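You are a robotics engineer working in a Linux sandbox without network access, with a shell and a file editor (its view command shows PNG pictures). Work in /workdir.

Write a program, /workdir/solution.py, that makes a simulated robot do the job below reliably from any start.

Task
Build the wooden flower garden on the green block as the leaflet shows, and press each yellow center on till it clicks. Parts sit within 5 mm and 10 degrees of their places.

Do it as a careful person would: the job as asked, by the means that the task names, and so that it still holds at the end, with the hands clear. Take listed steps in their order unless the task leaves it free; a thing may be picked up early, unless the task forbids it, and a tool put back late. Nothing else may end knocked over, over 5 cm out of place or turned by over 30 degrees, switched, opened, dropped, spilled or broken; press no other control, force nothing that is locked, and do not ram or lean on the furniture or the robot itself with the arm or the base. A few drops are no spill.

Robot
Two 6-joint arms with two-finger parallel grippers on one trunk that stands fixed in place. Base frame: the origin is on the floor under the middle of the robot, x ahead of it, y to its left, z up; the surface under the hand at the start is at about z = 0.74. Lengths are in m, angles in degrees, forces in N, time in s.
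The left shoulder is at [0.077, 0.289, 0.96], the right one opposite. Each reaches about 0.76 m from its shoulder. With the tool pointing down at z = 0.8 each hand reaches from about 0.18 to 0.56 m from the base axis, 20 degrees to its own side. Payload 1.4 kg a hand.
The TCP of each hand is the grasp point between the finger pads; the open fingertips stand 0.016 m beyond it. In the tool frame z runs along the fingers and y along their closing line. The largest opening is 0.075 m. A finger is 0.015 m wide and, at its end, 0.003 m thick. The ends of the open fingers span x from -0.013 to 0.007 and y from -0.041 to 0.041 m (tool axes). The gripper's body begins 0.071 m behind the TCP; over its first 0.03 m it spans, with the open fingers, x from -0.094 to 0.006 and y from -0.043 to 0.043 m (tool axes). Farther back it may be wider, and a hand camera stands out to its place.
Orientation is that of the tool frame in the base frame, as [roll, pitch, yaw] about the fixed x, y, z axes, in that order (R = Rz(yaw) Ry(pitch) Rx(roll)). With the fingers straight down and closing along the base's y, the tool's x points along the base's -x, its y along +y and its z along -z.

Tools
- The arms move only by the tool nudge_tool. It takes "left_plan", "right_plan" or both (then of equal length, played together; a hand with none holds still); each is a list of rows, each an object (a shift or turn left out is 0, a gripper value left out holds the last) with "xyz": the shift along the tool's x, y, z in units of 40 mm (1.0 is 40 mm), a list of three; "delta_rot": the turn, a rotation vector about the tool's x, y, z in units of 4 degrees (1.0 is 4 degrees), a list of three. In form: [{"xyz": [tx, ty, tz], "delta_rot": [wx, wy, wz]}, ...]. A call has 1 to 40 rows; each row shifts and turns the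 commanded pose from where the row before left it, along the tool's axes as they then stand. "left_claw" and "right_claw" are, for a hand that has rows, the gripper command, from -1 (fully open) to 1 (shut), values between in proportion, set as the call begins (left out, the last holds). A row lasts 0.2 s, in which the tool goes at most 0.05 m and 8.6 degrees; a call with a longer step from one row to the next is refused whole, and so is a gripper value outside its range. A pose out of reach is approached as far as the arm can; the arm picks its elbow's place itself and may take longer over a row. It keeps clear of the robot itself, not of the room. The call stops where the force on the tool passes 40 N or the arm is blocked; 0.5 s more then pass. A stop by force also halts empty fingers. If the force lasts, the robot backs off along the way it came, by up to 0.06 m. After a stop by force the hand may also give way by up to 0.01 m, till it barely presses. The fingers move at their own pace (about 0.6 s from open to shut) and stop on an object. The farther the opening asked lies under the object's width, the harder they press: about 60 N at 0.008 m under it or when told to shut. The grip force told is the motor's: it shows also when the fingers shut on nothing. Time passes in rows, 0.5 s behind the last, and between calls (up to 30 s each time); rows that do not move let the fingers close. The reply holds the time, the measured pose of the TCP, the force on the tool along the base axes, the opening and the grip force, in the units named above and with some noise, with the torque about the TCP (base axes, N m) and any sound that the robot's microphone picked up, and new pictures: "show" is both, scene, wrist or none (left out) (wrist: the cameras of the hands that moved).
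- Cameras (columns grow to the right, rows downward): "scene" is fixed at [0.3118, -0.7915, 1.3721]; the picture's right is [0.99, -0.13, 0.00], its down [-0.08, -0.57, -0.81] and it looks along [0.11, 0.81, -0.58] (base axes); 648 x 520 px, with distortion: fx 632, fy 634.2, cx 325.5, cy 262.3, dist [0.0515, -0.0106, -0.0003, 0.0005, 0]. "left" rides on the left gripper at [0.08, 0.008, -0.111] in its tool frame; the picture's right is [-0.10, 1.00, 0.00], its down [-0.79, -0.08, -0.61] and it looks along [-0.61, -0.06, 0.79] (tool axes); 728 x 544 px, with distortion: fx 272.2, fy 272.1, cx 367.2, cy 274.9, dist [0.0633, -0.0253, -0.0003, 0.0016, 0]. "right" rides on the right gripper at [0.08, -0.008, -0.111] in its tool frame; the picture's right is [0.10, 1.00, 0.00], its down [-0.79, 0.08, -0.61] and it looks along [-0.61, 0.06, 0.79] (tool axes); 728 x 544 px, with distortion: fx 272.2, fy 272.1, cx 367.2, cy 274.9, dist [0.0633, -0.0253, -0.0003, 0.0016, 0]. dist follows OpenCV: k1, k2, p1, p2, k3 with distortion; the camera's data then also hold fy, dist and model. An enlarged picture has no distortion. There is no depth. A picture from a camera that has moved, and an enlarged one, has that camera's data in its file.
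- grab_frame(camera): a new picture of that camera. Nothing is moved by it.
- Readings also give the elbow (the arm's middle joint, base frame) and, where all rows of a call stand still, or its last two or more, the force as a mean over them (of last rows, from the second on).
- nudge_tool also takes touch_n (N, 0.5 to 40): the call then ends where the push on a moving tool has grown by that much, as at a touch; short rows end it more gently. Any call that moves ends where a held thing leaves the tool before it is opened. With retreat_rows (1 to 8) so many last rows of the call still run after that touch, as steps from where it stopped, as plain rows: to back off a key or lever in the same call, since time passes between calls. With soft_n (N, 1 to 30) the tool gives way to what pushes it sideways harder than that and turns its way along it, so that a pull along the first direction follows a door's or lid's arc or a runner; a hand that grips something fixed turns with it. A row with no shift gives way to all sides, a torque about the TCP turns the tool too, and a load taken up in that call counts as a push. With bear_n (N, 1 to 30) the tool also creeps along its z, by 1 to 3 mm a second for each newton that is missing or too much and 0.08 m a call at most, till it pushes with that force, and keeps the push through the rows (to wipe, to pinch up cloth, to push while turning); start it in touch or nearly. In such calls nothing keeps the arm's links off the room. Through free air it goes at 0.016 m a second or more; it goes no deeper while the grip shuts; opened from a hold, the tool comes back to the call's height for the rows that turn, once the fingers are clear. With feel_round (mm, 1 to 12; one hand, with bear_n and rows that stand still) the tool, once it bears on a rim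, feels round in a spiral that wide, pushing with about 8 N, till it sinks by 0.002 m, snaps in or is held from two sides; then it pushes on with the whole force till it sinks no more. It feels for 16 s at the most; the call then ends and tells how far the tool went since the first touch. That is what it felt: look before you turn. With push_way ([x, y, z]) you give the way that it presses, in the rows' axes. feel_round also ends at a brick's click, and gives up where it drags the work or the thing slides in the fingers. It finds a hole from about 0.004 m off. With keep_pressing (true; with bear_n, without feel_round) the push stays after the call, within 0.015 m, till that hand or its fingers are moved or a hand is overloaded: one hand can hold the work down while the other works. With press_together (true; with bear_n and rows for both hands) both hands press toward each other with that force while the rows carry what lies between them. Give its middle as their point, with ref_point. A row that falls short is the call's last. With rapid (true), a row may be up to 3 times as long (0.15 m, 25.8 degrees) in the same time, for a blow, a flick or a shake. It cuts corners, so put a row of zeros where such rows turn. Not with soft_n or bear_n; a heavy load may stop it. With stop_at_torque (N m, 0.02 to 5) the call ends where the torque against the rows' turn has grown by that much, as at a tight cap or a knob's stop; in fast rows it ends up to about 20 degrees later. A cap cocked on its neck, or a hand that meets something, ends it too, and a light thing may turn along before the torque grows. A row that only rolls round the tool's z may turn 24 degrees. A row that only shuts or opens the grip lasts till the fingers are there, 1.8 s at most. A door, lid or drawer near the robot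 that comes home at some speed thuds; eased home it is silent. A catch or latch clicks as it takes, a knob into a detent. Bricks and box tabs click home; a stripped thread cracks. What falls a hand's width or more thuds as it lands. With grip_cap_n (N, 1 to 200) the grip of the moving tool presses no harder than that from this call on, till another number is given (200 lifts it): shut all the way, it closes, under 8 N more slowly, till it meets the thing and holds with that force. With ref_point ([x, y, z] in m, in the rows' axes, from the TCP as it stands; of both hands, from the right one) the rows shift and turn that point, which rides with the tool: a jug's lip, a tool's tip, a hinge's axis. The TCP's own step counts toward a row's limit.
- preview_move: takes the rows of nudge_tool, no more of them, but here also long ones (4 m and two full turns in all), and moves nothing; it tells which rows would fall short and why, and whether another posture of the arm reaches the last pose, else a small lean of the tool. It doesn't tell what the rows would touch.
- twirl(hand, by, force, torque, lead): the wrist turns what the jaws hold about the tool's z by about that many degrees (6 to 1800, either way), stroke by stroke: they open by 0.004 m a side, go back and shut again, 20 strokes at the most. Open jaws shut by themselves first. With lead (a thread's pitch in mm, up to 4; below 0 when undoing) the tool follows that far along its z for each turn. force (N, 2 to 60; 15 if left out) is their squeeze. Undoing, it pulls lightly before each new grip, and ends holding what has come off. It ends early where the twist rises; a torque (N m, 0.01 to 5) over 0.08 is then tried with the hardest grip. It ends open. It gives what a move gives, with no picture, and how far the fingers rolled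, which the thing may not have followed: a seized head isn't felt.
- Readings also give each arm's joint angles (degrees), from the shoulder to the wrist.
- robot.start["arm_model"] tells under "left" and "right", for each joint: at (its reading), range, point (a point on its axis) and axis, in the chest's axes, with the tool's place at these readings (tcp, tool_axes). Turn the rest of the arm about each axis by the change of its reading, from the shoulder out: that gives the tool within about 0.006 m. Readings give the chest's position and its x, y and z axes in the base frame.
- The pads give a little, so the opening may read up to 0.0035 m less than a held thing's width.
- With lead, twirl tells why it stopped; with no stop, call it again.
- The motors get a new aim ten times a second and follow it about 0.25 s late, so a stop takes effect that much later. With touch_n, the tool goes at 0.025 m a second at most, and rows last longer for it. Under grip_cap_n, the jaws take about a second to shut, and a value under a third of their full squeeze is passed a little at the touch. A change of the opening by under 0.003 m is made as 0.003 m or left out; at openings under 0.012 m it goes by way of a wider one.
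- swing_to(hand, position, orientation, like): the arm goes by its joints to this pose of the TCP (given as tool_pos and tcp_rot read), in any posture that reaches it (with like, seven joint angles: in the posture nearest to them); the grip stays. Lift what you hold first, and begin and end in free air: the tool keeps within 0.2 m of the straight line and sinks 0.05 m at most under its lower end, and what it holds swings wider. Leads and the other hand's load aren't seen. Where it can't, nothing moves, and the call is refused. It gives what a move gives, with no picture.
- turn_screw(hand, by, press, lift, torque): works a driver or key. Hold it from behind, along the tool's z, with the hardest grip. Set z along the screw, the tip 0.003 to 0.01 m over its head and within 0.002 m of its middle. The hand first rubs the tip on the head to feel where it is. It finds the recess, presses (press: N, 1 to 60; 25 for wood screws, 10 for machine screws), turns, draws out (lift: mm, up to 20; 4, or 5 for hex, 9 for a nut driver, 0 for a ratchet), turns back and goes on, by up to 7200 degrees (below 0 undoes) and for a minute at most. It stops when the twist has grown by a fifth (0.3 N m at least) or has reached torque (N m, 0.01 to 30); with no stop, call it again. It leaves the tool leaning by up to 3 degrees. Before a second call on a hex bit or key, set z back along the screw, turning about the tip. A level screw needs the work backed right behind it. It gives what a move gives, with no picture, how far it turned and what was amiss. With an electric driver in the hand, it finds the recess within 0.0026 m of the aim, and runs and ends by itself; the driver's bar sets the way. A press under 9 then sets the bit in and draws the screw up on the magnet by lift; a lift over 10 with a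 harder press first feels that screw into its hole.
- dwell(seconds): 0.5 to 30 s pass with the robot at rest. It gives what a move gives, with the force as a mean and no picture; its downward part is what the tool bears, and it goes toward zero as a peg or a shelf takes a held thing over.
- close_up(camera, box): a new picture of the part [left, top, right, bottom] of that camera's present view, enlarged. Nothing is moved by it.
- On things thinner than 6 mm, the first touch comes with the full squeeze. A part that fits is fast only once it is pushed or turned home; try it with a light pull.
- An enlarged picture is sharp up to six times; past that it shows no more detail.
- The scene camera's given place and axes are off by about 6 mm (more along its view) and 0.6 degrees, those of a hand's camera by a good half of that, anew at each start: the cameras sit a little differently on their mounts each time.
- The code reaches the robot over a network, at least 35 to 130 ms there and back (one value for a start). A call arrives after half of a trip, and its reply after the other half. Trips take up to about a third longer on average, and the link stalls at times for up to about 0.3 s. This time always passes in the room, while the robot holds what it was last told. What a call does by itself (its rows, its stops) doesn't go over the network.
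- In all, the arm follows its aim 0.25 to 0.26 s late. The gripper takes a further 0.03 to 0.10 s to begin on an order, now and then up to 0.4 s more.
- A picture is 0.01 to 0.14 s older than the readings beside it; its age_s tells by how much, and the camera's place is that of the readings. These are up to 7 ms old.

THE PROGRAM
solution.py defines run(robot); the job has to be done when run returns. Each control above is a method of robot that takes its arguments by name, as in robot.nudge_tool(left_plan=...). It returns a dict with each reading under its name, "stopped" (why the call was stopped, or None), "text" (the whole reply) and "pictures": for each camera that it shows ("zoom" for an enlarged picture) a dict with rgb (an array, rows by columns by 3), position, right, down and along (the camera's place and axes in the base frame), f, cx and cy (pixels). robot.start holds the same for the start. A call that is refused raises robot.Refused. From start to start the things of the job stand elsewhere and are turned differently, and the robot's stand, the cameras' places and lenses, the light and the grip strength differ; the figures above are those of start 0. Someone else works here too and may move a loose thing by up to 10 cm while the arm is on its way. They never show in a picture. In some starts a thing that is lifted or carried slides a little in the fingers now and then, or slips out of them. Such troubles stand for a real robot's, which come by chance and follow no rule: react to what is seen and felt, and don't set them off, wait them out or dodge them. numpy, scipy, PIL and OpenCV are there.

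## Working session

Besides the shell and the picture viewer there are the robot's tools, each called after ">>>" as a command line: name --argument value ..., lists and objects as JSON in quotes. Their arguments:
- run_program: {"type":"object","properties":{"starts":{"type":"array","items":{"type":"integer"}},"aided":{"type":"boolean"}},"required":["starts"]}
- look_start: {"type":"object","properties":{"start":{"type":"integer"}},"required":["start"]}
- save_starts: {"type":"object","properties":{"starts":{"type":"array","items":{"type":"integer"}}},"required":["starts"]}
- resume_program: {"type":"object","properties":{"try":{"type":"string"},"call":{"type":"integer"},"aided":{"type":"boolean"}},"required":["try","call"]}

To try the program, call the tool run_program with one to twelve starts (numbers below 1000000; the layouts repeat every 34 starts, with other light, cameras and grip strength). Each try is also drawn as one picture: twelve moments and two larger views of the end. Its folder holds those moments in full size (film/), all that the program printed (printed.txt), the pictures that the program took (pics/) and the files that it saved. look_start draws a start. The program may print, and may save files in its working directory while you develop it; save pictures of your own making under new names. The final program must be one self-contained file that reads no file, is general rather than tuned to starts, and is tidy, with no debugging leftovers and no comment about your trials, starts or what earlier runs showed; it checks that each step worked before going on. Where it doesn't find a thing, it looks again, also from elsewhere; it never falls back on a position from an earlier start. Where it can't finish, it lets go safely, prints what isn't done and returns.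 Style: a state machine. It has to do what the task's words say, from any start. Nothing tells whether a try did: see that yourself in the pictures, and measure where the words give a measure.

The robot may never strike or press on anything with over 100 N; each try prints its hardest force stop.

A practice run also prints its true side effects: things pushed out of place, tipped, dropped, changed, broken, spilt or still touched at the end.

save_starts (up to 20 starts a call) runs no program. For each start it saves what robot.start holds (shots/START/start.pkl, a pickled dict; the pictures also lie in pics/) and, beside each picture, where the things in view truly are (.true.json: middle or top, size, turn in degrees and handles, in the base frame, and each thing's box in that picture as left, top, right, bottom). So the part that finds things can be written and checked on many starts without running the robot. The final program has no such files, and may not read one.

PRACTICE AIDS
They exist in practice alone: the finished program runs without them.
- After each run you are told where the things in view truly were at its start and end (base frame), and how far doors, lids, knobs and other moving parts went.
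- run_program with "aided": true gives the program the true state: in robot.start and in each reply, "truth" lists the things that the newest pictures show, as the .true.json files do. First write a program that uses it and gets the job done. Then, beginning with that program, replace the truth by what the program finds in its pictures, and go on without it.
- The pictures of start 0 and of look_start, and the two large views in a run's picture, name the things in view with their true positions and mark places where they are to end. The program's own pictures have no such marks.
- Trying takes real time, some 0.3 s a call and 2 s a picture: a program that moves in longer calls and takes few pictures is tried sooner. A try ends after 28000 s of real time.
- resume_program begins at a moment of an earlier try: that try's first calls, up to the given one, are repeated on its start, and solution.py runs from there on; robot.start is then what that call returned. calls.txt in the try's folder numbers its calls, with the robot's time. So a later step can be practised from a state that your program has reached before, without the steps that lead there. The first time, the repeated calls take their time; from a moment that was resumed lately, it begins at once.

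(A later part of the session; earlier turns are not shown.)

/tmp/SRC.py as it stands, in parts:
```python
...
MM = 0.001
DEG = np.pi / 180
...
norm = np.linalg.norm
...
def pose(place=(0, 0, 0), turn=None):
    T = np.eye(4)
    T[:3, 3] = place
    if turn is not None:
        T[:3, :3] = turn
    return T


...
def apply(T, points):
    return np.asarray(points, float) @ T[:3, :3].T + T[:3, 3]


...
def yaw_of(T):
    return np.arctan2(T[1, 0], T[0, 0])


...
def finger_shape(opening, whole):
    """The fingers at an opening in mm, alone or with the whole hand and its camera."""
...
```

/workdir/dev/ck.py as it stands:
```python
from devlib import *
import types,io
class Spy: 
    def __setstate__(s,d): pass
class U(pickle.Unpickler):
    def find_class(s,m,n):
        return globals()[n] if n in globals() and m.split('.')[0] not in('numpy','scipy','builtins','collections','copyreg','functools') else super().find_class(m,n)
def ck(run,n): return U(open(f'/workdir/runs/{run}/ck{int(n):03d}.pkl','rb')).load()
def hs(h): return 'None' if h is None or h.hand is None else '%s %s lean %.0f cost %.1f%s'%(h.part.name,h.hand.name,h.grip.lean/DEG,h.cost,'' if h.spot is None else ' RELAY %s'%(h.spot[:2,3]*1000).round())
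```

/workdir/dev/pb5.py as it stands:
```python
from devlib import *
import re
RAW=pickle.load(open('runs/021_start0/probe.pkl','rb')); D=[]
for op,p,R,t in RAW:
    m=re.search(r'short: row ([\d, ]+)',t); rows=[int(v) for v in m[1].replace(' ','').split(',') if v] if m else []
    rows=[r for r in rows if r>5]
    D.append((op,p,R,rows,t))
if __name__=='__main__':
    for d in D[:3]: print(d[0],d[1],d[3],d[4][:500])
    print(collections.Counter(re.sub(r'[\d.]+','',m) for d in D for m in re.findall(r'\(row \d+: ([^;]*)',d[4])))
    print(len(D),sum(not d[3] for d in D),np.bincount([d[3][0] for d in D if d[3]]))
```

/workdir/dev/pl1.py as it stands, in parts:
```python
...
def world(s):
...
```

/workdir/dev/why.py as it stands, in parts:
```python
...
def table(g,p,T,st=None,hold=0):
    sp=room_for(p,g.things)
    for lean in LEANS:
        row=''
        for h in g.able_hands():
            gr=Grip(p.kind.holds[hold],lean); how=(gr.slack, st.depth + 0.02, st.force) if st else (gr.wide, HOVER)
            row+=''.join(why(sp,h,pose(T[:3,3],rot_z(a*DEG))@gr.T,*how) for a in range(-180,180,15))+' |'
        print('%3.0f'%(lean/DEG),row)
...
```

```bash
cd /workdir && cat src/f_things.py src/g_sight.py
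```

```text
# --------------------------------------------------------------------------
# The things of the job
# --------------------------------------------------------------------------

HOLE_DEPTH = 18
CELL = 2 * MM


class Rest:
    """A way in which a shape can lie on the table, and its coloured footprint from above."""

    def __init__(self, shape, colour, turn, symmetry):
        self.symmetry = symmetry
        self.T = pose([0, 0, TABLE - (shape.points @ turn[2]).min()], turn)
        lumps = [apply(self.T, shape.points[lump]) for lump, own in zip(shape.lumps, shape.colours) if own == colour]
        corners = np.vstack(lumps)
        middle = (corners.min(0) + corners.max(0)) / 2
        self.T[:2, 3] -= middle[:2]
        self.height = (middle[2] + corners[:, 2].max()) / 2
        self.lumps = [(lump - middle)[:, :2] for lump in lumps]
        self.reach = max(norm(lump, axis=1).max() for lump in self.lumps)
        steps = int(np.ceil(2 * np.pi / symmetry * self.reach / (7 * MM)))
        self.yaws = np.arange(steps) * 2 * np.pi / symmetry / steps
        rivals = 1 if symmetry > 1 else 2 if self.reach > 0.04 else 10  # a footprint leaves these turns open
        self.rival_turns = np.arange(rivals) * 2 * np.pi / rivals

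    @functools.lru_cache(maxsize=None)
    def stamp(self, yaw):
        """A filter that answers 1 where the colour fills the footprint and not the band around it."""
        half = int(self.reach / CELL) + 7
        inside = np.zeros((2 * half + 1, 2 * half + 1), np.uint8)
        for lump in self.lumps:
            cells = lump @ rot_z(yaw)[:2, :2].T / CELL + half
            cv2.fillConvexPoly(inside, cv2.convexHull(np.int32(cells[:, ::-1] * 8)), 1, shift=3)
        away = cv2.distanceTransform(1 - inside, cv2.DIST_L2, 3)
        band = (away > 2) & (away < 6)
        return np.float32(inside / inside.sum() - band / band.sum())


class Kind:
    """What things of a kind share.  Symmetry is the number of equal turns about the upright axis.

    The swivel is how many degrees a part may turn about that axis between the pads.
    A part with feet (mm) stands only in a hole, and its feet have to be seen before it goes in.
    """

    def __init__(self, shape, colour, symmetry, holds=(), lying=(), feet=(), swivel=0):
        self.shape, self.colour, self.symmetry, self.holds, self.swivel = shape, colour, symmetry, holds, swivel
        self.support, self.feet = 0.5 if colour == 'wood' else 0.68, np.array(feet) * MM
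        self.rests = [Rest(shape, colour, np.eye(3), symmetry)] * (not feet)
        self.rests += [Rest(shape, colour, turn, 1) for turn in lying]


# The place of the finger pads (mm), the hand's heading (degrees), the width (mm), and how much of the part is hidden.
Hold = collections.namedtuple('Hold', 'pads heading width cost', defaults=[0])

ROUND = 24
KINDS = {
    'lawn': Kind(LAWN, 'lawn', 1),
    'holder': Kind(HOLDER, 'wood', 1),
    'fence': Kind(fence_shape(), 'white', 2, [Hold((x, 0, 47), 0, 6, (x - 9) ** 2 / 900) for x in range(-54, 19, 18)],
                  feet=[(-60, 0, 0), (60, 0, 0)]),
    'toadstool': Kind(TOADSTOOL, 'red', ROUND, [Hold((0, 0, 36), 0, 32)], [rot_y(72.5 * DEG), rot_y(95 * DEG)]),
    'leaf': Kind(leaf_shape(), 'green', 2, [Hold((0, 0, 8), 90, 60), Hold((17, 0, 8), 0, 20),
                                            Hold((-17, 0, 8), 0, 20, 2)], swivel=6),
    'center': Kind(CENTER, 'yellow', ROUND, [Hold((0, 0, 9), 0, 19)]),
    **{name + ' stem': Kind(stem_shape(height), 'green', ROUND, [Hold((0, 0, height - 36), 0, 8)], feet=[(0, 0, 0)])
       for name, height in STEM_HEIGHTS.items()},
    **{colour + ' blossom': Kind(blossom_shape(colour), colour, 6, [Hold((0, 0, 8), 90, 55)], swivel=3)
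       for colour in ('pink', 'purple', 'red')},
}


class Thing(Frame):
    """A block or part.  Its parent is the hand or thing that carries it; on the table it has none."""

    def __init__(self, belief, name):
        super().__init__(belief)
        self.name, self.kind, self.shape = name, KINDS[name], KINDS[name].shape
        self.eyes, self.placed, self.packed = [], False, name in HOLDER_PLACES

    @property
    def found(self):
        return bool(self.eyes) and (not isinstance(self.parent, Thing) or self.parent.found)

    @property
    def certain(self):
        """Seen from two places well apart, which rules out a likeness printed on the leaflet."""
        return self.found and (self.parent is not None or norm(np.ptp(self.eyes, axis=0)) > 0.04)

    @property
    def upright(self):
        return tilt_of(self.world()) < 25 * DEG

    def forget(self):
        """It is not where it was believed to be, and so perhaps neither is the holder that it stood in."""
        self.eyes = []
        if self.packed and self.parent:
            self.parent.eyes = []

    def lay(self, T, shift=60, turn=25):
        """Believe it to lie on the table at T, give or take so many mm and degrees."""
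        self.put(None, T, np.zeros((6, 6)))
        self.stir(shift, turn)

    def stir(self, shift=2, turn=3):
        """Allow for a loose thing having been nudged."""
        if self.parent is None:
            lever = carry(pose(self.local[:3, 3] - apply(self.local, self.shape.middle), self.local[:3, :3]))
            rock = 0.15 if self.upright else 1.5
            self.doubt(lever @ spread([shift, shift, 0.3], [rock, rock, turn]) @ lever.T)
        elif self.packed:
            self.doubt(spread(0.6, np.array([0.5, 0.1, 0.15] if self.name == 'fence' else 0.85) * min(turn, 5)))

    def handy(self):
        """The pose to grip it at.  The fence has play in the holder and is tipped away from the stems."""
        if self.name != 'fence' or not self.packed:
            return self.world()
        return self.world() @ at_mm(z=9) @ pose(turn=rot_x(4 * DEG)) @ at_mm(z=-9)

    def cloud(self):
        return apply(self.world(), self.shape.cloud)

# --------------------------------------------------------------------------
# Seeing: keeping the belief in step with the pictures
# --------------------------------------------------------------------------

SEARCH_GRID = np.stack(np.meshgrid(np.arange(0.14, 0.76, CELL), np.arange(-0.66, 0.46, CELL), 0, indexing='ij'),
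                       -1)[:, :, 0]


def peaks(answers, least, apart):
    """The cells of the highest few answers."""
    for _ in range(4):
        row, column = np.unravel_index(answers.argmax(), answers.shape)
        if answers[row, column] < least:
            return
        yield row, column
        cv2.circle(answers, (int(column), int(row)), int(apart / CELL) + 2, 0, -1)


class Hand(Arm):
    """An arm with its camera, whose true mount is found from how the fingers show."""

    def __init__(self, robot, belief, name):
        super().__init__(robot, belief, name)
        picture = Picture(robot.start['pictures'][name])
        self.camera, self.has_bearings = Frame(belief), False
        self.mishaps = []  # tool poses at which something went wrong
        self.dice = np.random.default_rng(0)
        self.camera.put(self, inv(self.told) @ picture.told, spread(3, 0.35))
        guess, cov, _ = belief.relation(self.camera, self)
        palm = Shape('dark', [box((-99, 9), (-70, 70), (-100, -42))])
        fit = Fit(picture, finger_shape(round(self.opening / MM), False), guess, cov, [(palm, guess)])
        if fit.support > 0.5:
            belief.learn(self.camera, self, fit)

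    @property
    def shape(self):
        return finger_shape(round(self.opening / MM), True)


class View:
    """One picture of a hand's camera, held against the believed things."""

    def __init__(self, hand, data, things):
        self.hand, self.picture, self.things = hand, Picture(data), things
        self.belief, self.camera = hand.belief, hand.camera

    def screens(self, thing):
        back = inv(self.camera.world())
        others = [other for other in self.things if other.found and other is not thing]
        return [(other.shape, back @ other.world()) for other in (self.hand, *others)]

    def sees(self, points, screens):
        """Which points of the camera's frame are in the picture and behind no screen."""
        free = self.picture.shows(self.picture.project(points)) & (points[:, 2] > 0.02)
        for screen, place in screens:
            back = inv(place)
            free[free] = ~screen.hides(back[:3, 3], apply(back, points[free]), 0.5 * MM)
        return free

    def filled(self, thing, T=None):
        """The share of a thing that is in sight, and the share of that which shows its colour."""
        T = inv(self.camera.world()) @ thing.world() if T is None else T
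        points = apply(T, thing.shape.core(thing.kind.colour))
        free = self.sees(points + unit(points) * -4 * MM, self.screens(thing))
        if not free.any():
            return 0.0, 0.0
        columns, rows = np.int32(self.picture.project(points[free]) + 0.5).T
        return free.mean(), self.picture.mask(thing.kind.colour)[rows, columns].mean()

    def fit(self, thing, restarts=0, start=None, least=None):
        """The best fit of a thing near where it is believed to be, or near a start.  None if it is poor."""
        guess, cov, _ = self.belief.relation(self.camera, thing)
        scope = None if start is None else spread(3 + 40 * thing.shape.radius, 4)
        screens, dice = self.screens(thing), self.hand.dice
        best = Fit(self.picture, thing.shape, guess, cov, screens, start, scope)
        for attempt in range(restarts):
            if best.support > 0.96:
                break
            if start is None and (attempt % 3 != 1 or best.support < 0.25):
                around, scatter, scope = guess, cov * (attempt > 0), cov / 6
            elif best.support > 0.25:
                around, scatter, scope = best.T, best.cov * 100, best.cov * 400
            else:
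                break
            around = around @ twist_pose(dice.multivariate_normal(np.zeros(6), scatter))
            best = max(best, Fit(self.picture, thing.shape, guess, cov, screens, around, scope),
                       key=lambda fit: fit.count)
        change = pose_twist(inv(guess) @ best.T)
        good = best.support > (least or thing.kind.support) and best.count >= 9 and change @ inv(cov) @ change < 45
        return best if good else None

    def observe(self, thing, restarts=0, start=None):
        return self.accept(thing, self.fit(thing, restarts, start))

    def glance(self, thing):
        """Let a fit move a thing's estimate, but leave the last word to a closer view."""
        fit = self.fit(thing, 6)
        if fit:
            self.belief.learn(self.camera, thing, fit, for_good=False)
        return fit

    def accept(self, thing, fit):
        """Learn from a fit, if there is one.  A large correction is fitted anew before it counts."""
        if fit and norm(pose_twist(inv(fit.guess) @ fit.T)[3:5]) > 1.5 * DEG:
            self.belief.learn(self.camera, thing, fit, for_good=False)
            fit = self.fit(thing, 6, fit.T) or fit
        if fit:
            self.belief.learn(self.camera, thing, fit)
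            thing.eyes.append(self.camera.world()[:3, 3])
        return fit

    def track(self, thing):
        """Observe a loose thing where it was, or else close by."""
        fit = self.observe(thing)
        if not fit and self.filled(thing)[0] > 0.4:
            cov = self.belief.cov.copy()
            thing.stir(6, 8)
            fit = self.fit(thing, 6, least=thing.kind.support + 0.1)
            if not (fit and self.merit(thing, fit) > 0 and self.accept(thing, fit)):
                self.belief.cov, fit = cov, None
        return fit

    def guesses(self, thing):
        """Sets of rival poses on the table where a thing's colour has the form of its footprint."""
        picture, back = self.picture, inv(self.camera.world())
        mask = np.float32(picture.mask(thing.kind.colour))
        for other in self.things:
            if other.found and other is not thing and other.kind.colour == thing.kind.colour:
                pixels = picture.project(apply(back @ other.world(), other.shape.points))
                for lump in other.shape.lumps:
                    cv2.fillConvexPoly(mask, cv2.convexHull(np.int32(np.clip(pixels[lump], -3000, 3000))), 0)
        for rest in thing.kind.rests:
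            grid = apply(back, SEARCH_GRID + rest.height * UP)
            above = cv2.remap(mask, np.float32(picture.project(grid)), None, cv2.INTER_LINEAR) * (grid[..., 2] > 0.03)
            answers = np.array([cv2.filter2D(above, -1, rest.stamp(yaw), borderType=cv2.BORDER_CONSTANT)
                                for yaw in rest.yaws])
            for cell in peaks(answers.max(0), 0.42 if thing.name != 'holder' else 0.3, rest.reach):
                yaw = rest.yaws[answers[:, cell[0], cell[1]].argmax()]
                yield [pose(SEARCH_GRID[cell], rot_z(yaw + turn)) @ rest.T for turn in rest.rival_turns]

    def merit(self, thing, fit):
        """How well the picture bears a fit out.  The holder is known best by the stems that stand in it."""
        stems = [other.name for other in self.things if other.packed and 'stem' in other.name]
        if not fit or thing.name != 'holder' or not stems:
            return fit.count * fit.support if fit else 0
        posts = [(*HOLDER_PLACES[name], z) for name in stems for z in range(6, 50, 4)]
        pixels = self.picture.project(apply(fit.T, np.array(posts) * MM))
        columns, rows = np.int32(pixels[self.picture.shows(pixels)] + 0.5).T
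        return fit.count * (self.picture.mask('green')[rows, columns].sum() / len(posts) - 0.3)

    def find(self, thing):
        """Search for a thing whose place is not known."""
        back, holder = inv(self.camera.world()), self.things[1]
        if thing.packed and holder.found:
            thing.put(holder, at_mm(*HOLDER_PLACES[thing.name], -HOLE_DEPTH), np.zeros((6, 6)))
            thing.stir()
            if self.track(thing):
                return True
        finds = []
        for T in itertools.chain.from_iterable(self.guesses(thing)):
            thing.lay(T)
            fit = self.fit(thing, 3, back @ T)
            if self.merit(thing, fit) > 0:
                sight, coloured = self.filled(thing, fit.T)
                if sight > 0.6 and coloured > thing.kind.support - 0.15:
                    finds.append((-self.merit(thing, fit), T, fit.T))
        for _, T, start in sorted(finds, key=COST):
            thing.lay(T)
            if self.observe(thing, 0, start):
                return True
        return False

    def take_bearings(self, lawn):
        """The lawn block tells how far off a hand's readings are.  False if this picture cannot be trusted."""
        if not lawn.found:
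            return self.find(lawn)
        if self.accept(lawn, self.fit(lawn, 2, least=0.58 if self.hand.has_bearings else None)):
            return True
        if self.hand.has_bearings and self.filled(lawn)[0] < 0.5:
            return True
        for rivals in self.guesses(lawn):
            T = min(rivals, key=lambda T: abs(wrap(yaw_of(T) - yaw_of(lawn.world()))))
            start = inv(self.camera.world()) @ T
            for _ in range(2):
                if self.observe(lawn, 3, start):
                    return True
                self.hand.doubt(ARM_DOUBT / 10)
                lawn.doubt(spread([40, 40, 0], [0, 0, 15]))
        return False

    def review(self):
        """Check every thing that is not in a hand or in its place, and search for the missing."""
        if not self.take_bearings(self.things[0]):
            return
        self.hand.has_bearings = True
        loose = [thing for thing in self.things[1:] if not thing.placed and not isinstance(thing.parent, Hand)]
        for thing in loose:
            if thing.found and not self.track(thing):
                sight, coloured = self.filled(thing)
                if sight > 0.6 and coloured < 0.3 or sight > 0.8 and not thing.certain:
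                    thing.forget()
        for thing in loose:
            if not thing.found:
                self.find(thing)
```

```bash
cd /workdir && cat dev/devlib.py | head -40; cat dev/why.py; cat dev/pl1.py; ls dev; sed -n 1,60p dev/e10.py 2>/dev/null
```

```text
import sys,pickle,json,glob,os,time; sys.path.insert(0,'/workdir/dev')
_src=''.join(open(f).read() for f in sorted(glob.glob('/workdir/src/*.py')))
open('/tmp/SRC.py','w').write(_src)
exec(compile(_src,'/tmp/SRC.py','exec'),globals())
from tile import tile
from scipy.optimize import least_squares
np.set_printoptions(precision=2,suppress=True,linewidth=170,sign=' ',floatmode='fixed')
def pic(run,e,c=None):
    p=dict(e['pics'][c] if c else next(iter(e['pics'].values()))); p['rgb']=cv2.imread(f'{run}/{p["file"]}')[:,:,::-1]; return Picture(p)
def vec(T): x=pose_twist(T); return np.r_[x[:3]/MM,x[3:]/DEG]
def sig(c): s=np.sqrt(np.diag(c)); return np.r_[s[:3]/MM,s[3:]/DEG]
def rp(e,h='right'): return pose(e[h+'_tool_pos'],Rotation.from_euler('xyz',e[h+'_tcp_rot'],degrees=True).as_matrix())
def draw(P,items=(),fits=(),scale=1,crop=None):
    im=np.uint8(P.rgb[:,:,::-1]).copy()
    if scale!=1: im=cv2.resize(im,None,fx=scale,fy=scale,interpolation=cv2.INTER_CUBIC)
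    S=lambda p:tuple(np.int32(np.round(((np.asarray(p)+.5)*scale-.5)*16)).tolist())
    for sh,T in items:
        for p in Outline(P,sh,T).pixels: cv2.circle(im,S(p),6,(255,255,0),-1,16,4)
    for f in fits:
        if f.expected<6: continue
        o=f.outline
        for p,n,d in zip(o.pixels,o.normals,f.offsets):
            if np.isfinite(d): cv2.line(im,S(p),S(p+n*d*5),(0,0,255) if abs(d)>3*f.grain else (255,255,0),1,16,4)
            else: cv2.circle(im,S(p),14,(255,0,255),-1,16,4)
    if crop is not None: l,t,r,b=[max(0,int(v*scale)) for v in crop]; im=im[t:b,l:r]
    return im
from ck import *
def why(sp,hand,T,opening,rise,force=0):
    shape, error = finger_shape(round(opening / MM), True), hand.told @ inv(hand.world())
    heights = apply(T, shape.corners)[:, 2] - TABLE
    if heights.min() < 0.5 * MM: return ' t'
    if leeway(inverse(error @ T, hand.side)) < 0: return ' .'
    P = [hand.posture(shifted(T, up * UP), 1) for up in (0, rise)]
    if min(map(leeway, P)) < 3 * DEG: return ' .'
    g=min(sp.gap(shape, shifted(T, up * UP)) for up in np.linspace(0, 1.5 * rise, 4))
    if g<2*MM: return ' g'
    if sp.arm_gap(hand,P[0])<2*MM: return ' a'
    if min(body_gap(shape, forward(q, hand.side)) for q in P)<2*MM: return ' b'
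    if force:
        c=P[0] + push_torques(P[0], hand.side, 2 * PAD * UP, -force * UP) / STIFFNESS
        if leeway(c)<-3*DEG: return ' J'
        if body_gap(shape, forward(c, hand.side))<2*MM: return ' B'
    return '%2.0f'%min(sp.cost(hand,T,opening,rise,force),99)
def table(g,p,T,st=None,hold=0):
    sp=room_for(p,g.things)
    for lean in LEANS:
        row=''
        for h in g.able_hands():
            gr=Grip(p.kind.holds[hold],lean); how=(gr.slack, st.depth + 0.02, st.force) if st else (gr.wide, HOVER)
            row+=''.join(why(sp,h,pose(T[:3,3],rot_z(a*DEG))@gr.T,*how) for a in range(-180,180,15))+' |'
        print('%3.0f'%(lean/DEG),row)
if __name__=='__main__':
  for run,n in (('019_start3',509),('019_start11',430)):
    g=ck(run,n); st=next(s for s in g.steps if not s.part); p=next(p for p in g.things if p.name=='center' and not p.placed)
    for h in g.hands.values(): h.mishaps=[]
    print(run,st.goal()[:3,3]*1000); table(g,p,st.goal(),st)
  g=ck('019_start4',377); p=next(p for p in g.things if p.name=='center' and not p.placed); table(g,p,p.world())
from devlib import *
from lay import things
class R: pass
NAMES=['lawn','holder','long stem','middling stem','short stem','fence','pink blossom','purple blossom','red blossom','toadstool','leaf','leaf','leaf','center','center','center']
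TN={'fence':'picket fence','lawn':'lawn block','holder':'stem block','toadstool':'wooden toadstool','leaf':'leaf pair','center':'flower center'}
def world(s):
    r=R(); r.start=pickle.load(open(f'shots/{s}/start.pkl','rb'))
    B=Belief(); H=[Hand(r,B,h) for h in('right','left')]; TH=[]; TR=things(s)
    for h in H: h.errors[18]=float(os.environ.get('DX',0))*MM
    for h in H: h.arrive(inverse(pose([.24,-.38*h.side,1.06],tool_turn(0,10*DEG)),h.side)); h.told=forward(h.q,h.side)
    for n in NAMES:
        t=Thing(B,n); c=[x for x in TR if x['name']==TN.get(n,n)]; TH.append(t)
        if not c:
            if n=='holder':
                f=[x for x in TR if x['name']=='picket fence']; l=[x for x in TR if x['name']=='short stem']
                if not f or not l: continue
                W=min((pose([*f[0]['centre'][:2],.764],rot_z(f[0]['yaw']*DEG+a))@at_mm(0,22) for a in(0,np.pi)),key=lambda W:norm(apply(W,[-.025,.022,0])[:2]-l[0]['centre'][:2]))
                t.put(None,W,spread(1,1)); t.eyes=[0]
            continue
        x=c[0]; TR.remove(x); t.put(None,pose([*x['centre'][:2],x['foot_top_z'][n in('lawn','holder')]],rot_z(x['yaw']*DEG)),spread(1,1)); t.eyes=[0]
    if TH[5].found and TH[1].found: TH[5].put(TH[1],at_mm(0,-22,-18),spread(1,1))
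    return B,H,TH
if __name__=='__main__':
  for s in map(int,sys.argv[1:]):
    t0=time.time(); B,H,TH=world(s); out=[]
    ST=leaflet(TH)
    for p in TH[6:]:
        if p.found and p.name!='toadstool' and TH[1].found:
            h=plan_ahead(ST,p,H,TH)
            if h: out.append('[%s%s:%.0f]'%(p.name[:2],h.hand.name[0].upper(),h.cost)); p.put(None,h.spot,spread(1,1))
    for st in ST:
        for k in range(3):
            c=[t for t in TH if t.name==st.name and t.found and not t.placed]
            if not c or not st.base.found: out.append('?'); break
            h=min((plan(st,p,H,TH) for p in c),key=COST)
            (h.cost>5.5 or h.spot is not None) and out.append('%s%s%d:%.0f%s'%(st.name[:2],h.hand.name[0].upper(),round(h.grip.lean/DEG),h.cost,'>'*(h.spot is not None)))
            if h.spot is not None: h.part.put(None,h.spot,spread(1,1))
            else: h.part.put(st.base,st.seat,spread(1,1)); h.part.placed=True; break
    print(s,'%.0fs'%(time.time()-t0),' '.join(out),flush=True)
__pycache__
cal7.py
cams6.pkl
ck.py
col.py
det.sh
det0.py
det1.py
devlib.py
e1.py
e10.py
e2.py
e3.py
e4.py
e5.py
e6.py
e7.py
e8.py
e9.py
ed.py
exp_base.py
fit7.pkl
fit7.py
ft.py
fv.py
ho.py
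hs1.py
ih.py
kin.py
lay.py
m0.png
m18.png
m27.png
m9.png
mk.sh
mock.py
mont.py
ms.py
opt.py
pb.py
pb2.py
pb3.py
pb4.py
pb5.py
pl1.py
pl2.py
pl3.py
rg.py
s.sh
sf.py
shapefit.py
sl.py
sm.py
t.py
t1.png
t2.png
th.py
tile.py
tr.sh
trace.py
tx.py
van.py
vis0.py
why.py
wz.py
x.py
xlib.py
def run(robot):
    B=Belief(); A={h:Arm(robot,B,h) for h in('right','left')}
    rng=np.random.default_rng(5); out=[]
    A['left'].follow([inverse(pose([.26,.38,1.04],tool_turn(0,15*DEG)),-1)],.04,True)
    a=A['right']; a.follow([inverse(pose([.36,-.15,.93],tool_turn(0.3,15*DEG)),1)],.04,True)
    for op in (15,30,45,72):
        a.send([],5,right_claw=1-2*op/75); k=0; sh=finger_shape(op,True)
        while k<220:
            p=np.array([.3,rng.uniform(-.3,.15),rng.choice([.76,.76,.80,rng.uniform(.76,.88)])])
            R=tool_turn(rng.uniform(-180,180)*DEG,rng.uniform(-40,45)*DEG)
            while body_gap(sh,pose(p,R))>.022 and p[0]>.14: p[0]-=.002
            if body_gap(sh,pose(p,R))<.018 or p[0]<.15: continue
            q=inverse(pose(p,R),1); q2=inverse(pose(p-[.05,0,0],R),1)
            if leeway(q)<2*DEG or leeway(q2)<0: continue
            k+=1; rows=[]; at=a.aim; q0=inverse(at,1); qq=inverse(pose(p+[.03,0,.03],R),1); qq=q if qq is None else qq
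            for n in [forward(q0+(qq-q0)*s,1) for s in np.linspace(0,1,6)[1:]]+[pose(p-[.002*i,0,0],R) for i in range(35)]:
                st=pose_twist(inv(at)@n); at=n
                rows.append({'xyz':(st[:3]/.04).tolist(),'delta_rot':(st[3:]/(4*DEG)).tolist()})
            out.append((a.opening,p,R,robot.preview_move(right_plan=rows)['text']))
    pickle.dump(out,open('probe.pkl','wb'))
```

```bash
cd /workdir && export OMP_NUM_THREADS=1 && cat > dev/pb6.py <<'E'
from pb5 import *
print(D[0][4][:900])
S=[]
for op,p,R,rows,t in D:
    k=(rows[0]-6) if rows else 35
    S.append((op,pose(p-[.002*k-.0045,0,0],R),bool(rows)))
def dist(P): return norm(np.maximum(P[...,::2]-[.135,.87],0),axis=-1)
# per corner lower envelope
names=[]
M=[]
for op,T,f in S:
    sh=finger_shape(round(op/MM),True); pts=sh.points
    M.append(dist(apply(T,pts))/MM)
M=np.array(M); sh=finger_shape(30,True); F=np.array([s[2] for s in S])
for li,l in enumerate(sh.lumps):
    print('lump',li)
    for i in l: 
        print('   ',(sh.points[i]/MM).round(1),'min %.1f p1 %.1f p5 %.1f'%(M[:,i].min(),np.percentile(M[:,i],1),np.percentile(M[:,i],5)))
E
python3 dev/pb6.py | head -150
```

```text
every row is in reach
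lump 0
    [-4.70 15.20 16.00] min 0.0 p1 0.0 p5 15.0
    [-4.70 17.90 16.00] min 0.0 p1 0.0 p5 14.5
    [  5.80  15.20  16.00] min 0.0 p1 0.0 p5 6.4
    [  5.80  17.90  16.00] min 0.0 p1 0.0 p5 5.7
    [-5.90 15.30 14.70] min 0.0 p1 0.0 p5 16.6
    [-5.90 18.10 14.70] min 0.0 p1 0.0 p5 16.1
    [  6.80  15.30  14.70] min 0.0 p1 0.0 p5 5.6
    [  6.80  18.10  14.70] min 0.0 p1 0.0 p5 5.4
    [-32.90  16.50 -12.50] min 17.1 p1 27.6 p5 38.0
    [-32.90  21.20 -12.50] min 14.1 p1 25.4 p5 35.0
    [  7.50  16.50 -12.50] min 0.0 p1 0.0 p5 19.2
    [  7.50  21.20 -12.50] min 0.0 p1 0.0 p5 18.4
lump 1
    [-32.90  16.50 -12.50] min 17.1 p1 27.6 p5 38.0
    [-32.90  21.20 -12.50] min 14.1 p1 25.4 p5 35.0
    [  7.50  16.50 -12.50] min 0.0 p1 0.0 p5 19.2
    [  7.50  21.20 -12.50] min 0.0 p1 0.0 p5 18.4
    [-45.30  17.20 -28.00] min 22.5 p1 30.1 p5 41.6
    [-45.30  27.80 -28.00] min 18.4 p1 23.5 p5 35.4
    [  7.40  17.20 -28.00] min 0.0 p1 0.0 p5 26.6
    [  7.40  27.80 -28.00] min 0.0 p1 0.0 p5 23.6
lump 2
    [-45.30  17.20 -28.00] min 22.5 p1 30.1 p5 41.6
    [-45.30  27.80 -28.00] min 18.4 p1 23.5 p5 35.4
    [  7.40  17.20 -28.00] min 0.0 p1 0.0 p5 26.6
    [  7.40  27.80 -28.00] min 0.0 p1 0.0 p5 23.6
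    [-90.40  18.40 -53.80] min 0.0 p1 19.3 p5 36.8
    [-90.40  39.90 -53.80] min 0.0 p1 11.0 p5 25.9
    [  7.40  18.40 -53.80] min 0.0 p1 6.5 p5 36.9
    [  7.40  39.90 -53.80] min 0.0 p1 0.4 p5 24.1
    [-90.40  18.80 -62.00] min 6.0 p1 23.4 p5 39.5
    [-90.40  39.90 -62.00] min 4.0 p1 17.4 p5 29.0
    [  7.40  18.80 -62.00] min 0.0 p1 9.1 p5 39.0
    [  7.40  39.90 -62.00] min 0.0 p1 1.8 p5 26.8
lump 3
    [ -4.70 -15.20  16.00] min 0.0 p1 1.1 p5 21.6
    [ -4.70 -17.90  16.00] min 0.0 p1 1.9 p5 20.1
    [  5.80 -15.20  16.00] min 0.0 p1 0.0 p5 12.9
    [  5.80 -17.90  16.00] min 0.0 p1 0.0 p5 12.6
    [ -5.90 -15.30  14.70] min 0.0 p1 2.6 p5 23.0
    [ -5.90 -18.10  14.70] min 0.0 p1 3.4 p5 21.7
    [  6.80 -15.30  14.70] min 0.0 p1 0.0 p5 12.6
    [  6.80 -18.10  14.70] min 0.0 p1 0.0 p5 12.3
    [-32.90 -16.50 -12.50] min 28.9 p1 35.1 p5 51.0
    [-32.90 -21.20 -12.50] min 28.6 p1 35.1 p5 49.4
    [  7.50 -16.50 -12.50] min 0.0 p1 0.9 p5 24.1
    [  7.50 -21.20 -12.50] min 0.0 p1 2.8 p5 23.4
lump 4
    [-32.90 -16.50 -12.50] min 28.9 p1 35.1 p5 51.0
    [-32.90 -21.20 -12.50] min 28.6 p1 35.1 p5 49.4
    [  7.50 -16.50 -12.50] min 0.0 p1 0.9 p5 24.1
    [  7.50 -21.20 -12.50] min 0.0 p1 2.8 p5 23.4
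    [-45.30 -17.20 -28.00] min 36.1 p1 46.3 p5 57.6
    [-45.30 -27.80 -28.00] min 33.2 p1 45.4 p5 55.5
    [  7.40 -17.20 -28.00] min 0.0 p1 6.2 p5 31.6
    [  7.40 -27.80 -28.00] min 0.0 p1 9.9 p5 27.0
lump 5
    [-45.30 -17.20 -28.00] min 36.1 p1 46.3 p5 57.6
    [-45.30 -27.80 -28.00] min 33.2 p1 45.4 p5 55.5
    [  7.40 -17.20 -28.00] min 0.0 p1 6.2 p5 31.6
    [  7.40 -27.80 -28.00] min 0.0 p1 9.9 p5 27.0
    [-90.40 -18.40 -53.80] min 0.0 p1 28.9 p5 51.3
    [-90.40 -39.90 -53.80] min 0.0 p1 28.8 p5 59.0
    [  7.40 -18.40 -53.80] min 0.0 p1 19.4 p5 40.5
    [  7.40 -39.90 -53.80] min 0.0 p1 23.9 p5 27.7
    [-90.40 -18.80 -62.00] min 6.0 p1 33.0 p5 54.2
    [-90.40 -39.90 -62.00] min 6.0 p1 32.6 p5 60.2
    [  7.40 -18.80 -62.00] min 0.0 p1 21.7 p5 42.7
    [  7.40 -39.90 -62.00] min 0.0 p1 25.8 p5 29.0
lump 6
    [-94.00 -43.00 -72.00] min 14.3 p1 38.9 p5 63.8
    [-94.00 -43.00 -56.00] min 0.0 p1 29.1 p5 59.2
    [-94.00  43.00 -72.00] min 12.4 p1 19.2 p5 25.4
    [-94.00  43.00 -56.00] min 0.0 p1 10.2 p5 22.4
    [  8.00 -43.00 -72.00] min 2.4 p1 23.2 p5 28.8
    [  8.00 -43.00 -56.00] min 0.0 p1 20.0 p5 26.0
    [  8.00  43.00 -72.00] min 0.0 p1 3.1 p5 21.8
    [  8.00  43.00 -56.00] min 0.0 p1 0.0 p5 19.6
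lump 7
    [ -94.00  -43.00 -101.00] min 31.1 p1 54.7 p5 74.3
    [-94.00 -43.00 -72.00] min 14.3 p1 40.7 p5 63.8
    [ -94.00   43.00 -101.00] min 14.0 p1 19.9 p5 26.1
    [-94.00  43.00 -72.00] min 12.4 p1 19.4 p5 25.7
    [   6.00  -43.00 -101.00] min 25.7 p1 31.7 p5 43.1
    [  6.00 -43.00 -72.00] min 2.3 p1 24.3 p5 31.9
    [   6.00   43.00 -101.00] min 10.9 p1 20.5 p5 28.0
    [  6.00  43.00 -72.00] min 1.8 p1 8.3 p5 23.0
lump 8
    [-100.00  -32.00 -260.00] min 56.1 p1 91.9 p5 136.2
    [-100.00  -32.00 -101.00] min 37.6 p1 51.3 p5 69.3
    [-100.00   32.00 -260.00] min 25.0 p1 72.7 p5 114.4
    [-100.00   32.00 -101.00] min 19.2 p1 24.7 p5 32.2
    [ -12.00  -32.00 -260.00] min 102.5 p1 120.1 p5 152.7
    [ -12.00  -32.00 -101.00] min 36.8 p1 48.7 p5 58.2
    [ -12.00   32.00 -260.00] min 83.1 p1 108.6 p5 133.7
    [ -12.00   32.00 -101.00] min 29.6 p1 35.0 p5 41.2
lump 9
    [ -12.00  -16.00 -140.00] min 63.9 p1 71.1 p5 81.0
    [ -12.00  -16.00 -110.00] min 45.6 p1 59.3 p5 70.2
    [ -12.00   16.00 -140.00] min 44.6 p1 53.4 p5 63.3
    [ -12.00   16.00 -110.00] min 42.5 p1 48.6 p5 56.3
    [  90.00  -16.00 -140.00] min 7.4 p1 12.2 p5 29.5
    [  90.00  -16.00 -110.00] min 0.0 p1 0.0 p5 7.1
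    [  90.00   16.00 -140.00] min 0.0 p1 11.4 p5 22.3
    [  90.00   16.00 -110.00] min 0.0 p1 0.0 p5 2.2
lump 10
    [  64.00  -25.00 -140.00] min 15.2 p1 25.7 p5 36.4
    [ 64.00 -25.00 -96.00] min 1.8 p1 4.8 p5 11.1
    [  64.00   25.00 -140.00] min 0.0 p1 15.9 p5 29.1
    [ 64.00  25.00 -96.00] min 0.0 p1 0.0 p5 6.5
    [ 108.00  -25.00 -140.00] min 2.4 p1 9.0 p5 17.9
    [108.00 -25.00 -96.00] min 0.0 p1 0.0 p5 0.0
    [ 108.00   25.00 -140.00] min 0.0 p1 1.0 p5 16.0
    [108.00  25.00 -96.00] min 0.0 p1 0.0 p5 0.0
```

```bash
cd /workdir && export OMP_NUM_THREADS=1 && cat > dev/pb7.py <<'E'
from pb5 import *
S=[]
for op,p,R,rows,t in D:
    k=(rows[0]-6) if rows else 35
    S.append((op,pose(p-[.002*k-.0045,0,0],R),bool(rows),t))
def dist(P): return norm(np.maximum(P[...,::2]-[.135,.87],0),axis=-1)
def sdist(P):
    b=P[...,::2]-[.135,.87]; return np.where(b.max(-1)>0,norm(np.maximum(b,0),axis=-1),b.max(-1))
if __name__=='__main__':
  rec=[]
  for op,T,f,t in S:
    sh=finger_shape(round(op/MM),True); P=apply(T,sh.points); d=sdist(P)/MM
    lump=np.zeros(len(P),int)
    for li,l in enumerate(sh.lumps): lump[l]=li
    marg=np.where(sh.points[:,0]>.06,13,29)
    i=(d-marg).argmin(); rec.append((lump[i],d[i],P[i,1]*1000,P[i,2]*1000,f,*(sh.points[i]/MM),op/MM))
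  rec=np.array(rec)
  for name,ls in (('tips',(0,3)),('mid',(1,4)),('base',(2,5)),('plate',(6,)),('body',(7,8)),('cam',(9,10))):
    r=rec[np.isin(rec[:,0],ls)]
    print(name,len(r))
    for lo,hi in ((-400,-300),(-300,-250),(-250,-200),(-200,-150),(-150,-100),(-100,0),(0,100),(100,250)):
        q=r[(r[:,2]>lo)&(r[:,2]<=hi)]
        if len(q): print('  y',lo,hi,'n',len(q),'never',int((q[:,4]==0).sum()),'stop d',np.percentile(q[q[:,4]==1,1],[0,10,50,90,100]).round(0) if q[:,4].any() else '')
E
python3 dev/pb7.py
```

```text
tips 191
  y -400 -300 n 5 never 2 stop d [ 13.00  14.00  20.00  45.00  51.00]
  y -300 -250 n 17 never 4 stop d [-2.00  0.00 27.00 29.00 30.00]
  y -250 -200 n 20 never 2 stop d [  2.00   6.00  25.00  29.00  30.00]
  y -200 -150 n 21 never 2 stop d [-3.00  3.00 19.00 30.00 31.00]
  y -150 -100 n 22 never 7 stop d [  2.00   6.00  26.00  29.00  30.00]
  y -100 0 n 51 never 10 stop d [-0.00  5.00 26.00 30.00 31.00]
  y 0 100 n 43 never 7 stop d [-2.00  4.00 27.00 29.00 30.00]
  y 100 250 n 12 never 2 stop d [  5.00  23.00  28.00  29.00  31.00]
mid 25
  y -250 -200 n 1 never 1 stop d 
  y -200 -150 n 3 never 0 stop d [ 25.00  25.00  26.00  27.00  27.00]
  y -150 -100 n 3 never 0 stop d [ 24.00  24.00  27.00  31.00  31.00]
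  y -100 0 n 7 never 3 stop d [ 19.00  20.00  26.00  31.00  32.00]
  y 0 100 n 7 never 3 stop d [ 23.00  23.00  27.00  32.00  34.00]
  y 100 250 n 4 never 1 stop d [ 20.00  20.00  21.00  23.00  23.00]
base 59
  y -400 -300 n 3 never 0 stop d [ 28.00  28.00  29.00  29.00  29.00]
  y -300 -250 n 2 never 0 stop d [ 27.00  27.00  28.00  28.00  28.00]
  y -250 -200 n 3 never 0 stop d [-4.00  2.00 27.00 30.00 30.00]
  y -200 -150 n 3 never 0 stop d [ 28.00  28.00  29.00  29.00  29.00]
  y -150 -100 n 11 never 1 stop d [ 13.00  15.00  25.00  30.00  30.00]
  y -100 0 n 11 never 2 stop d [ 19.00  20.00  26.00  32.00  33.00]
  y 0 100 n 17 never 2 stop d [ 14.00  15.00  21.00  26.00  29.00]
  y 100 250 n 9 never 3 stop d [  1.00   4.00  24.00  29.00  30.00]
plate 329
  y -400 -300 n 6 never 0 stop d [ 24.00  24.00  27.00  32.00  36.00]
  y -300 -250 n 6 never 0 stop d [ 20.00  22.00  26.00  30.00  31.00]
  y -250 -200 n 16 never 2 stop d [ 18.00  20.00  26.00  30.00  31.00]
  y -200 -150 n 27 never 3 stop d [  8.00  18.00  27.00  30.00  31.00]
  y -150 -100 n 34 never 3 stop d [ 20.00  22.00  27.00  30.00  31.00]
  y -100 0 n 106 never 5 stop d [  6.00  20.00  27.00  30.00  31.00]
  y 0 100 n 87 never 3 stop d [-2.00 20.00 27.00 30.00 31.00]
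  y 100 250 n 46 never 1 stop d [ 10.00  21.00  28.00  30.00  31.00]
body 63
  y -200 -150 n 4 never 0 stop d [ 15.00  16.00  19.00  20.00  20.00]
  y -150 -100 n 11 never 0 stop d [ 14.00  19.00  23.00  27.00  27.00]
  y -100 0 n 24 never 0 stop d [ 19.00  21.00  23.00  27.00  29.00]
  y 0 100 n 14 never 0 stop d [ 16.00  20.00  24.00  26.00  27.00]
  y 100 250 n 10 never 0 stop d [ 18.00  19.00  24.00  27.00  29.00]
cam 213
  y -400 -300 n 9 never 9 stop d 
  y -300 -250 n 15 never 14 stop d [-15.00 -15.00 -15.00 -15.00 -15.00]
  y -250 -200 n 14 never 8 stop d [-3.00 -3.00  3.00 11.00 13.00]
  y -200 -150 n 26 never 20 stop d [-11.00  -5.00   6.00  10.00  10.00]
  y -150 -100 n 26 never 16 stop d [  1.00   1.00   5.00  16.00  17.00]
  y -100 0 n 58 never 28 stop d [-11.00  -3.00   4.00  16.00  19.00]
  y 0 100 n 47 never 23 stop d [-18.00  -8.00   3.00  16.00  18.00]
  y 100 250 n 18 never 12 stop d [-12.00 -11.00   1.00  14.00  16.00]
```

```bash
cd /workdir && export OMP_NUM_THREADS=1 && cat > dev/pl4.py <<'E'
from pl1 import *
from why import why
import why as W
for s in map(int,sys.argv[1:]):
    B,H,TH=world(s)
    class G: things=TH; able_hands=staticmethod(lambda:H)
    for p in TH[6:]:
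        if p.found and p.world()[0,3]<.2:
            print(s,p.name,p.world()[:3,3]*1000,'lawn',TH[0].world()[:2,3]*1000,yaw_of(TH[0].world())/DEG)
            if p.name=='center': W.table(G,p,p.world())
E
DX=10 python3 dev/pl4.py 4 11 30 25
```

```text
4 center [189.00  -4.00 740.00] lawn [ 320.00 -136.00] -90.0
-34  . . . . . . . . g g g g g g b . . . . b . . . . | . . . . . b . . . . g g g g b b b . . . . . . . |
-26  . . . . . . . . g g g g g g b b b b b b b . . . | . . . . b b b b g g g g g g b b b . . . . . . . |
-17  . . . . . . . . b b b b b b b b b b b b b b . . | . . . b b b b b b b b b b b b b b . . . . . . . |
 -8  b . . . . . . . . b b b b b b b b b b b b b b b | b b b b b b b b b b b b b b b b . . . . . . . . |
  0  b . . . . . . . . b b b b b b b b b b b b b b b | b b b b b b b b b b b b b b b b . . . . . . . . |
  8  b . . . . . . . . b b b b b b b b b b b b b b b | b b b b b b b b b b b b b b b b . . . . . . . . |
 15  b . . . . . . . . b b b b b b b b b b b b b b b | b b b b b b b b b b b b b b b b . . . . . . . . |
 22  . . . . . . . . . . b b b b b b b b b b b b b b | . b b b b b b b b b b b b b b . . . . . . . . . |
 29  . . . . . . . . . . b b b b b b b b b b b b b b | . b b b b b b b b b b b b b b . . . . . . . . . |
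 35  . . . . . . . . . . b b b b b b b b b b b b b b | . b b b b b b b b b b b b b b . . . . . . . . . |
 41  . . . . . . . . . . . . . b b b . . . b g g g . | . . b b b b b . . b b b . . . . . . . . . . . . |
11 center [ 198.00 -215.00  740.00] lawn [ 303.00 -120.00] -87.0
-34  . . . . . . . . b g g g g g g g g g b b b b . . | . . . . . . . . . . . . . . g g . . . . . . . . |
-26  . . . . . . . . b g g g g g g g g g b b b . . . | . . . . . . . . . . . . . . g g . . . . . . . . |
-17  . . . . . . . . . b b b b b b b b b b b . . . . | . . . . . . . . . . . . . . b b . . . . . . . . |
 -8  . . . . . . . . . . b b b b b b b b b . . . . . | . . . . . . . . . . . . . . b b . . . . . . . . |
  0  . . . . . . . . . . . . . b b b . . . . . . . . | b . . . . . . . . . . . . . b . . . . . . . . b |
  8  . . . . . . . . . . . . . . . . . . . . . . . . | . . . . . . . . . . . . . . . . . . . . . . . . |
 15  . . . . . . . . . . . . . . . . . . . . . . . . | . . . b b b b b b b b b . . . . . . . . . . . . |
 22  . . . . . . . . . . . . . . . . . . . . . . . . | . . b b b b b b b b b b b . . . . . . . . . . . |
 29  . . . . . . . . . . . . . . . . . . . . . . . . | . . b b b b b b b b b b b . . . . . . . . . . . |
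 35  . . . . . . . . . . . . . . . . . . . . . . . . | . . b b b b b b b b b . . . . . . . . . . . . . |
 41  . . . . . . . . . . . . . . . . . . . . . . . . | . . g g g g b b b b . . . . . . . . . . . . . . |
30 center [ 185.00   46.00  740.00] lawn [307.00 -77.00] -95.0
-34  . . . . . . . . . g g g g g . . . . . . . . . . | . . . . . b b g g g g g g g g b b . . . . . . . |
-26  . . . . . . . . . g g g g g b . . . . b . . . . | . . . . b b b b g g g g g g b b b . . . . . . . |
-17  . . . . . . . . . b b b b b b b b b b b b . . . | . . . b b b b b b b b b b b b b b . . . . . . . |
 -8  . b . . . . . . . b b b b b b b b b b b b b b . | b b b b b b b b b b b b b b b b b . . . . . . . |
  0  b . . . . . . . . b b b b b b b b b b b b b b b | b b b b b b b b b b b b b b b b . . . . . . . . |
  8  b . . . . . . . . b b b b b b b b b b b b b b b | b b b b b b b b b b b b b b b b . . . . . . . . |
 15  b . . . . . . . . . b b b b b b b b b b b b b b | . b b b b b b b b b b b b b b b . . . . . . . . |
 22  b . . . . . . . . . b b b b b b b b b b b b b b | . b b b b b b b b b b b b b b . . . . . . . . . |
 29  . . . . . . . . . . b b b b b b b b b b b b b b | . b b b b b b . . b b b b b b . . . . . . . . . |
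 35  . . . . . . . . . . . b b b b b b b b b b b b b | . . b b b b . . . . . b b b b . . . . . . . . . |
 41  . . . . . . . . . . . . . . b b b b b g g g g g | . . b b b . . . . . . b . . . . . . . . . . . . |
25 leaf [ 186.00  162.00  740.00] lawn [ 248.00 -202.00] -88.0
```

```bash
cd /workdir && cat dev/ck.py dev/trace.py dev/s.sh
```

```text
from devlib import *
import types,io
class Spy: 
    def __setstate__(s,d): pass
class U(pickle.Unpickler):
    def find_class(s,m,n):
        return globals()[n] if n in globals() and m.split('.')[0] not in('numpy','scipy','builtins','collections','copyreg','functools') else super().find_class(m,n)
def ck(run,n): return U(open(f'/workdir/runs/{run}/ck{int(n):03d}.pkl','rb')).load()
def hs(h): return 'None' if h is None or h.hand is None else '%s %s lean %.0f cost %.1f%s'%(h.part.name,h.hand.name,h.grip.lean/DEG,h.cost,'' if h.spot is None else ' RELAY %s'%(h.spot[:2,3]*1000).round())
# dev wrapper: traces states, fits and moves; checkpoints for resume
import copy
TN={'fence':'picket fence','lawn':'lawn block','holder':'stem block','toadstool':'wooden toadstool','leaf':'leaf pair','center':'flower center'}
OUT=open('trace.txt','w'); G=[None]
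def say(*a): print(*a,file=OUT,flush=True)
def fm(x,n=1): return '['+' '.join(('%.'+str(n)+'f')%v for v in x)+']'
Spy.__getstate__=lambda s:{'x':0}
Spy.__setstate__=lambda s,d:None
def _ga(s,name):
    if name.startswith('__') or name=='r': raise AttributeError(name)
    def f(**k):
        r=getattr(s.r,name)(**k); s.note(name,k,r); return r
    return f
Spy.__getattr__=_ga
_fit=View.fit
def fit(self,thing,restarts=0,start=None,least=None):
    made=[]; F=globals()['Fit']
    class Rec(F):
        def __init__(s,*a,**k): F.__init__(s,*a,**k); made.append(s)
    globals()['Fit']=Rec
    try: r=_fit(self,thing,restarts,start,least)
    finally: globals()['Fit']=F
    b=r or max(made,key=lambda f:f.count); g=G[0]
    if g and (thing is g.part or thing.placed or thing.name=='lawn'):
        n=max(i for i,e in enumerate(LOG) if e['pics'] and abs(next(iter(e['pics'].values()))['f']-self.picture.f)<.01)
        LOG[n]['extra'].setdefault('fits',[]).append(dict(name=thing.name,ok=r is not None,T=b.T,guess=b.guess,prior=inv(b.trust),start=start,restarts=restarts,screens=[(next((t.name for t in self.things if t.shape is sh),round(self.hand.opening/MM)),T) for sh,T in self.screens(thing)]))
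        say('    #%d %s %s f%d sup %.2f n%d d%s s%s'%(n,'fit' if r else 'FAIL',thing.name,self.picture.f,b.support,b.count,fm(vec(inv(b.guess)@b.T)),fm(sig(b.cov),2)))
    return r
View.fit=fit
_send=Arm.send
def send(self,aims,still=0,**o):
    r=_send(self,aims,still,**o); g=G[0]; t=self.reply['text']
    ex=' '.join(l for l in t.split('\n') if not l.startswith(('left','right','chest','time','stops so')) and 'ictur' not in l)[:200]
    if g and g.now in('line_up','enter','straighten','release','press','grip','set_down') or not r:
        say('    @%d t%.0f'%(len(LOG)-1,self.reply['time']),'off',fm(g.offset()/MM) if self.load and g.step else fm(self.world()[:3,3]/MM),'F',fm(self.force),'op %.1f sq %.0f'%(self.opening/MM,self.squeeze),'' if r else 'STOP',ex if (not r or 'heard' in t) else '')
    return r
Arm.send=send
def wrap_state(name):
    f=getattr(Gardener,name)
    def g(self):
        self.now=name; G[0]=self
        if name in CHECKPOINTS: rf,self.refusal=self.refusal,None; pickle.dump(self,open('ck%03d.pkl'%(len(LOG)-1),'wb')); self.refusal=rf
        say('%s @%d t%.0f'%(name.upper(),len(LOG)-1,self.hand.reply['time']),*(('%s %s lean %.0f x%.0f cost %.1f%s'%(self.part.name,self.haul.hand.name,self.haul.grip.lean/DEG,self.haul.grip.T[0,3]/MM,self.haul.cost,' RELAY'*(self.haul.spot is not None)),) if name=='approach' else (self.trouble,) if name=='recover' else ()))
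        if name=='choose': say('    ',''.join('.?#P'[int(t.found)+int(t.certain)+int(t.placed)] for t in self.things))
        if name=='choose' and sum(s.part is not None for s in self.steps)>=LIMIT: return self.finish
        if name=='enter': say('    =off',fm(self.offset()/MM),'tilt %.1f'%(tilt_of(self.step.goal())/DEG))
        r=f(self)
        if name=='check': say('    =chk',' '.join('%s:%s'%(s.name[:3]+s.name[-1],'?' if not s.verdict else ('!'*(s.verdict!='good')+'%.0f/%.0f'%(wrap(yaw_of(s.part.local),2*np.pi/s.part.kind.symmetry)/DEG if s.part.kind.symmetry<ROUND else tilt_of(s.part.local)/DEG,(s.part.local[2,3]-s.seat[2,3])/MM))) for s in self.flower(self.step)))
        return r
    g.__name__=name; setattr(Gardener,name,g)
CHECKPOINTS=('choose',); LIMIT=99; RESUME=None
for _n in [n for n in('survey','choose','search','approach','grip','carry','sight','line_up','enter','back_out','straighten','press','release','check','set_down','recover','finish','inspect','put_away','let_go') if hasattr(Gardener,n)]: wrap_state(_n)
def run(robot):
    import types; m=types.ModuleType(__name__); m.__dict__.update(globals()); sys.modules[__name__]=m
    R=Spy(robot)
    try:
        if RESUME:
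            g=pickle.load(open(RESUME,'rb'))
            for h in g.hands.values(): h.robot=R
            g.refusal=R.Refused; g.run(g.choose)
        else: g=Gardener(R); g.run(g.survey)
    finally: R.dump()
#!/bin/sh
# sh dev/s.sh RUN [from to] : compact trace without the harmless hidden-stem fails
python3 /workdir/dev/sm.py "$@" | sed -E 's/ !(shor|midd|long)#[0-9]+\(\.[0-9]+\)//g; s/(\*-?[0-9]+N\([^)]*\))( \*-?[0-9]+N\([^)]*\))+/\1/g' | cut -c1-${W:-330}
```

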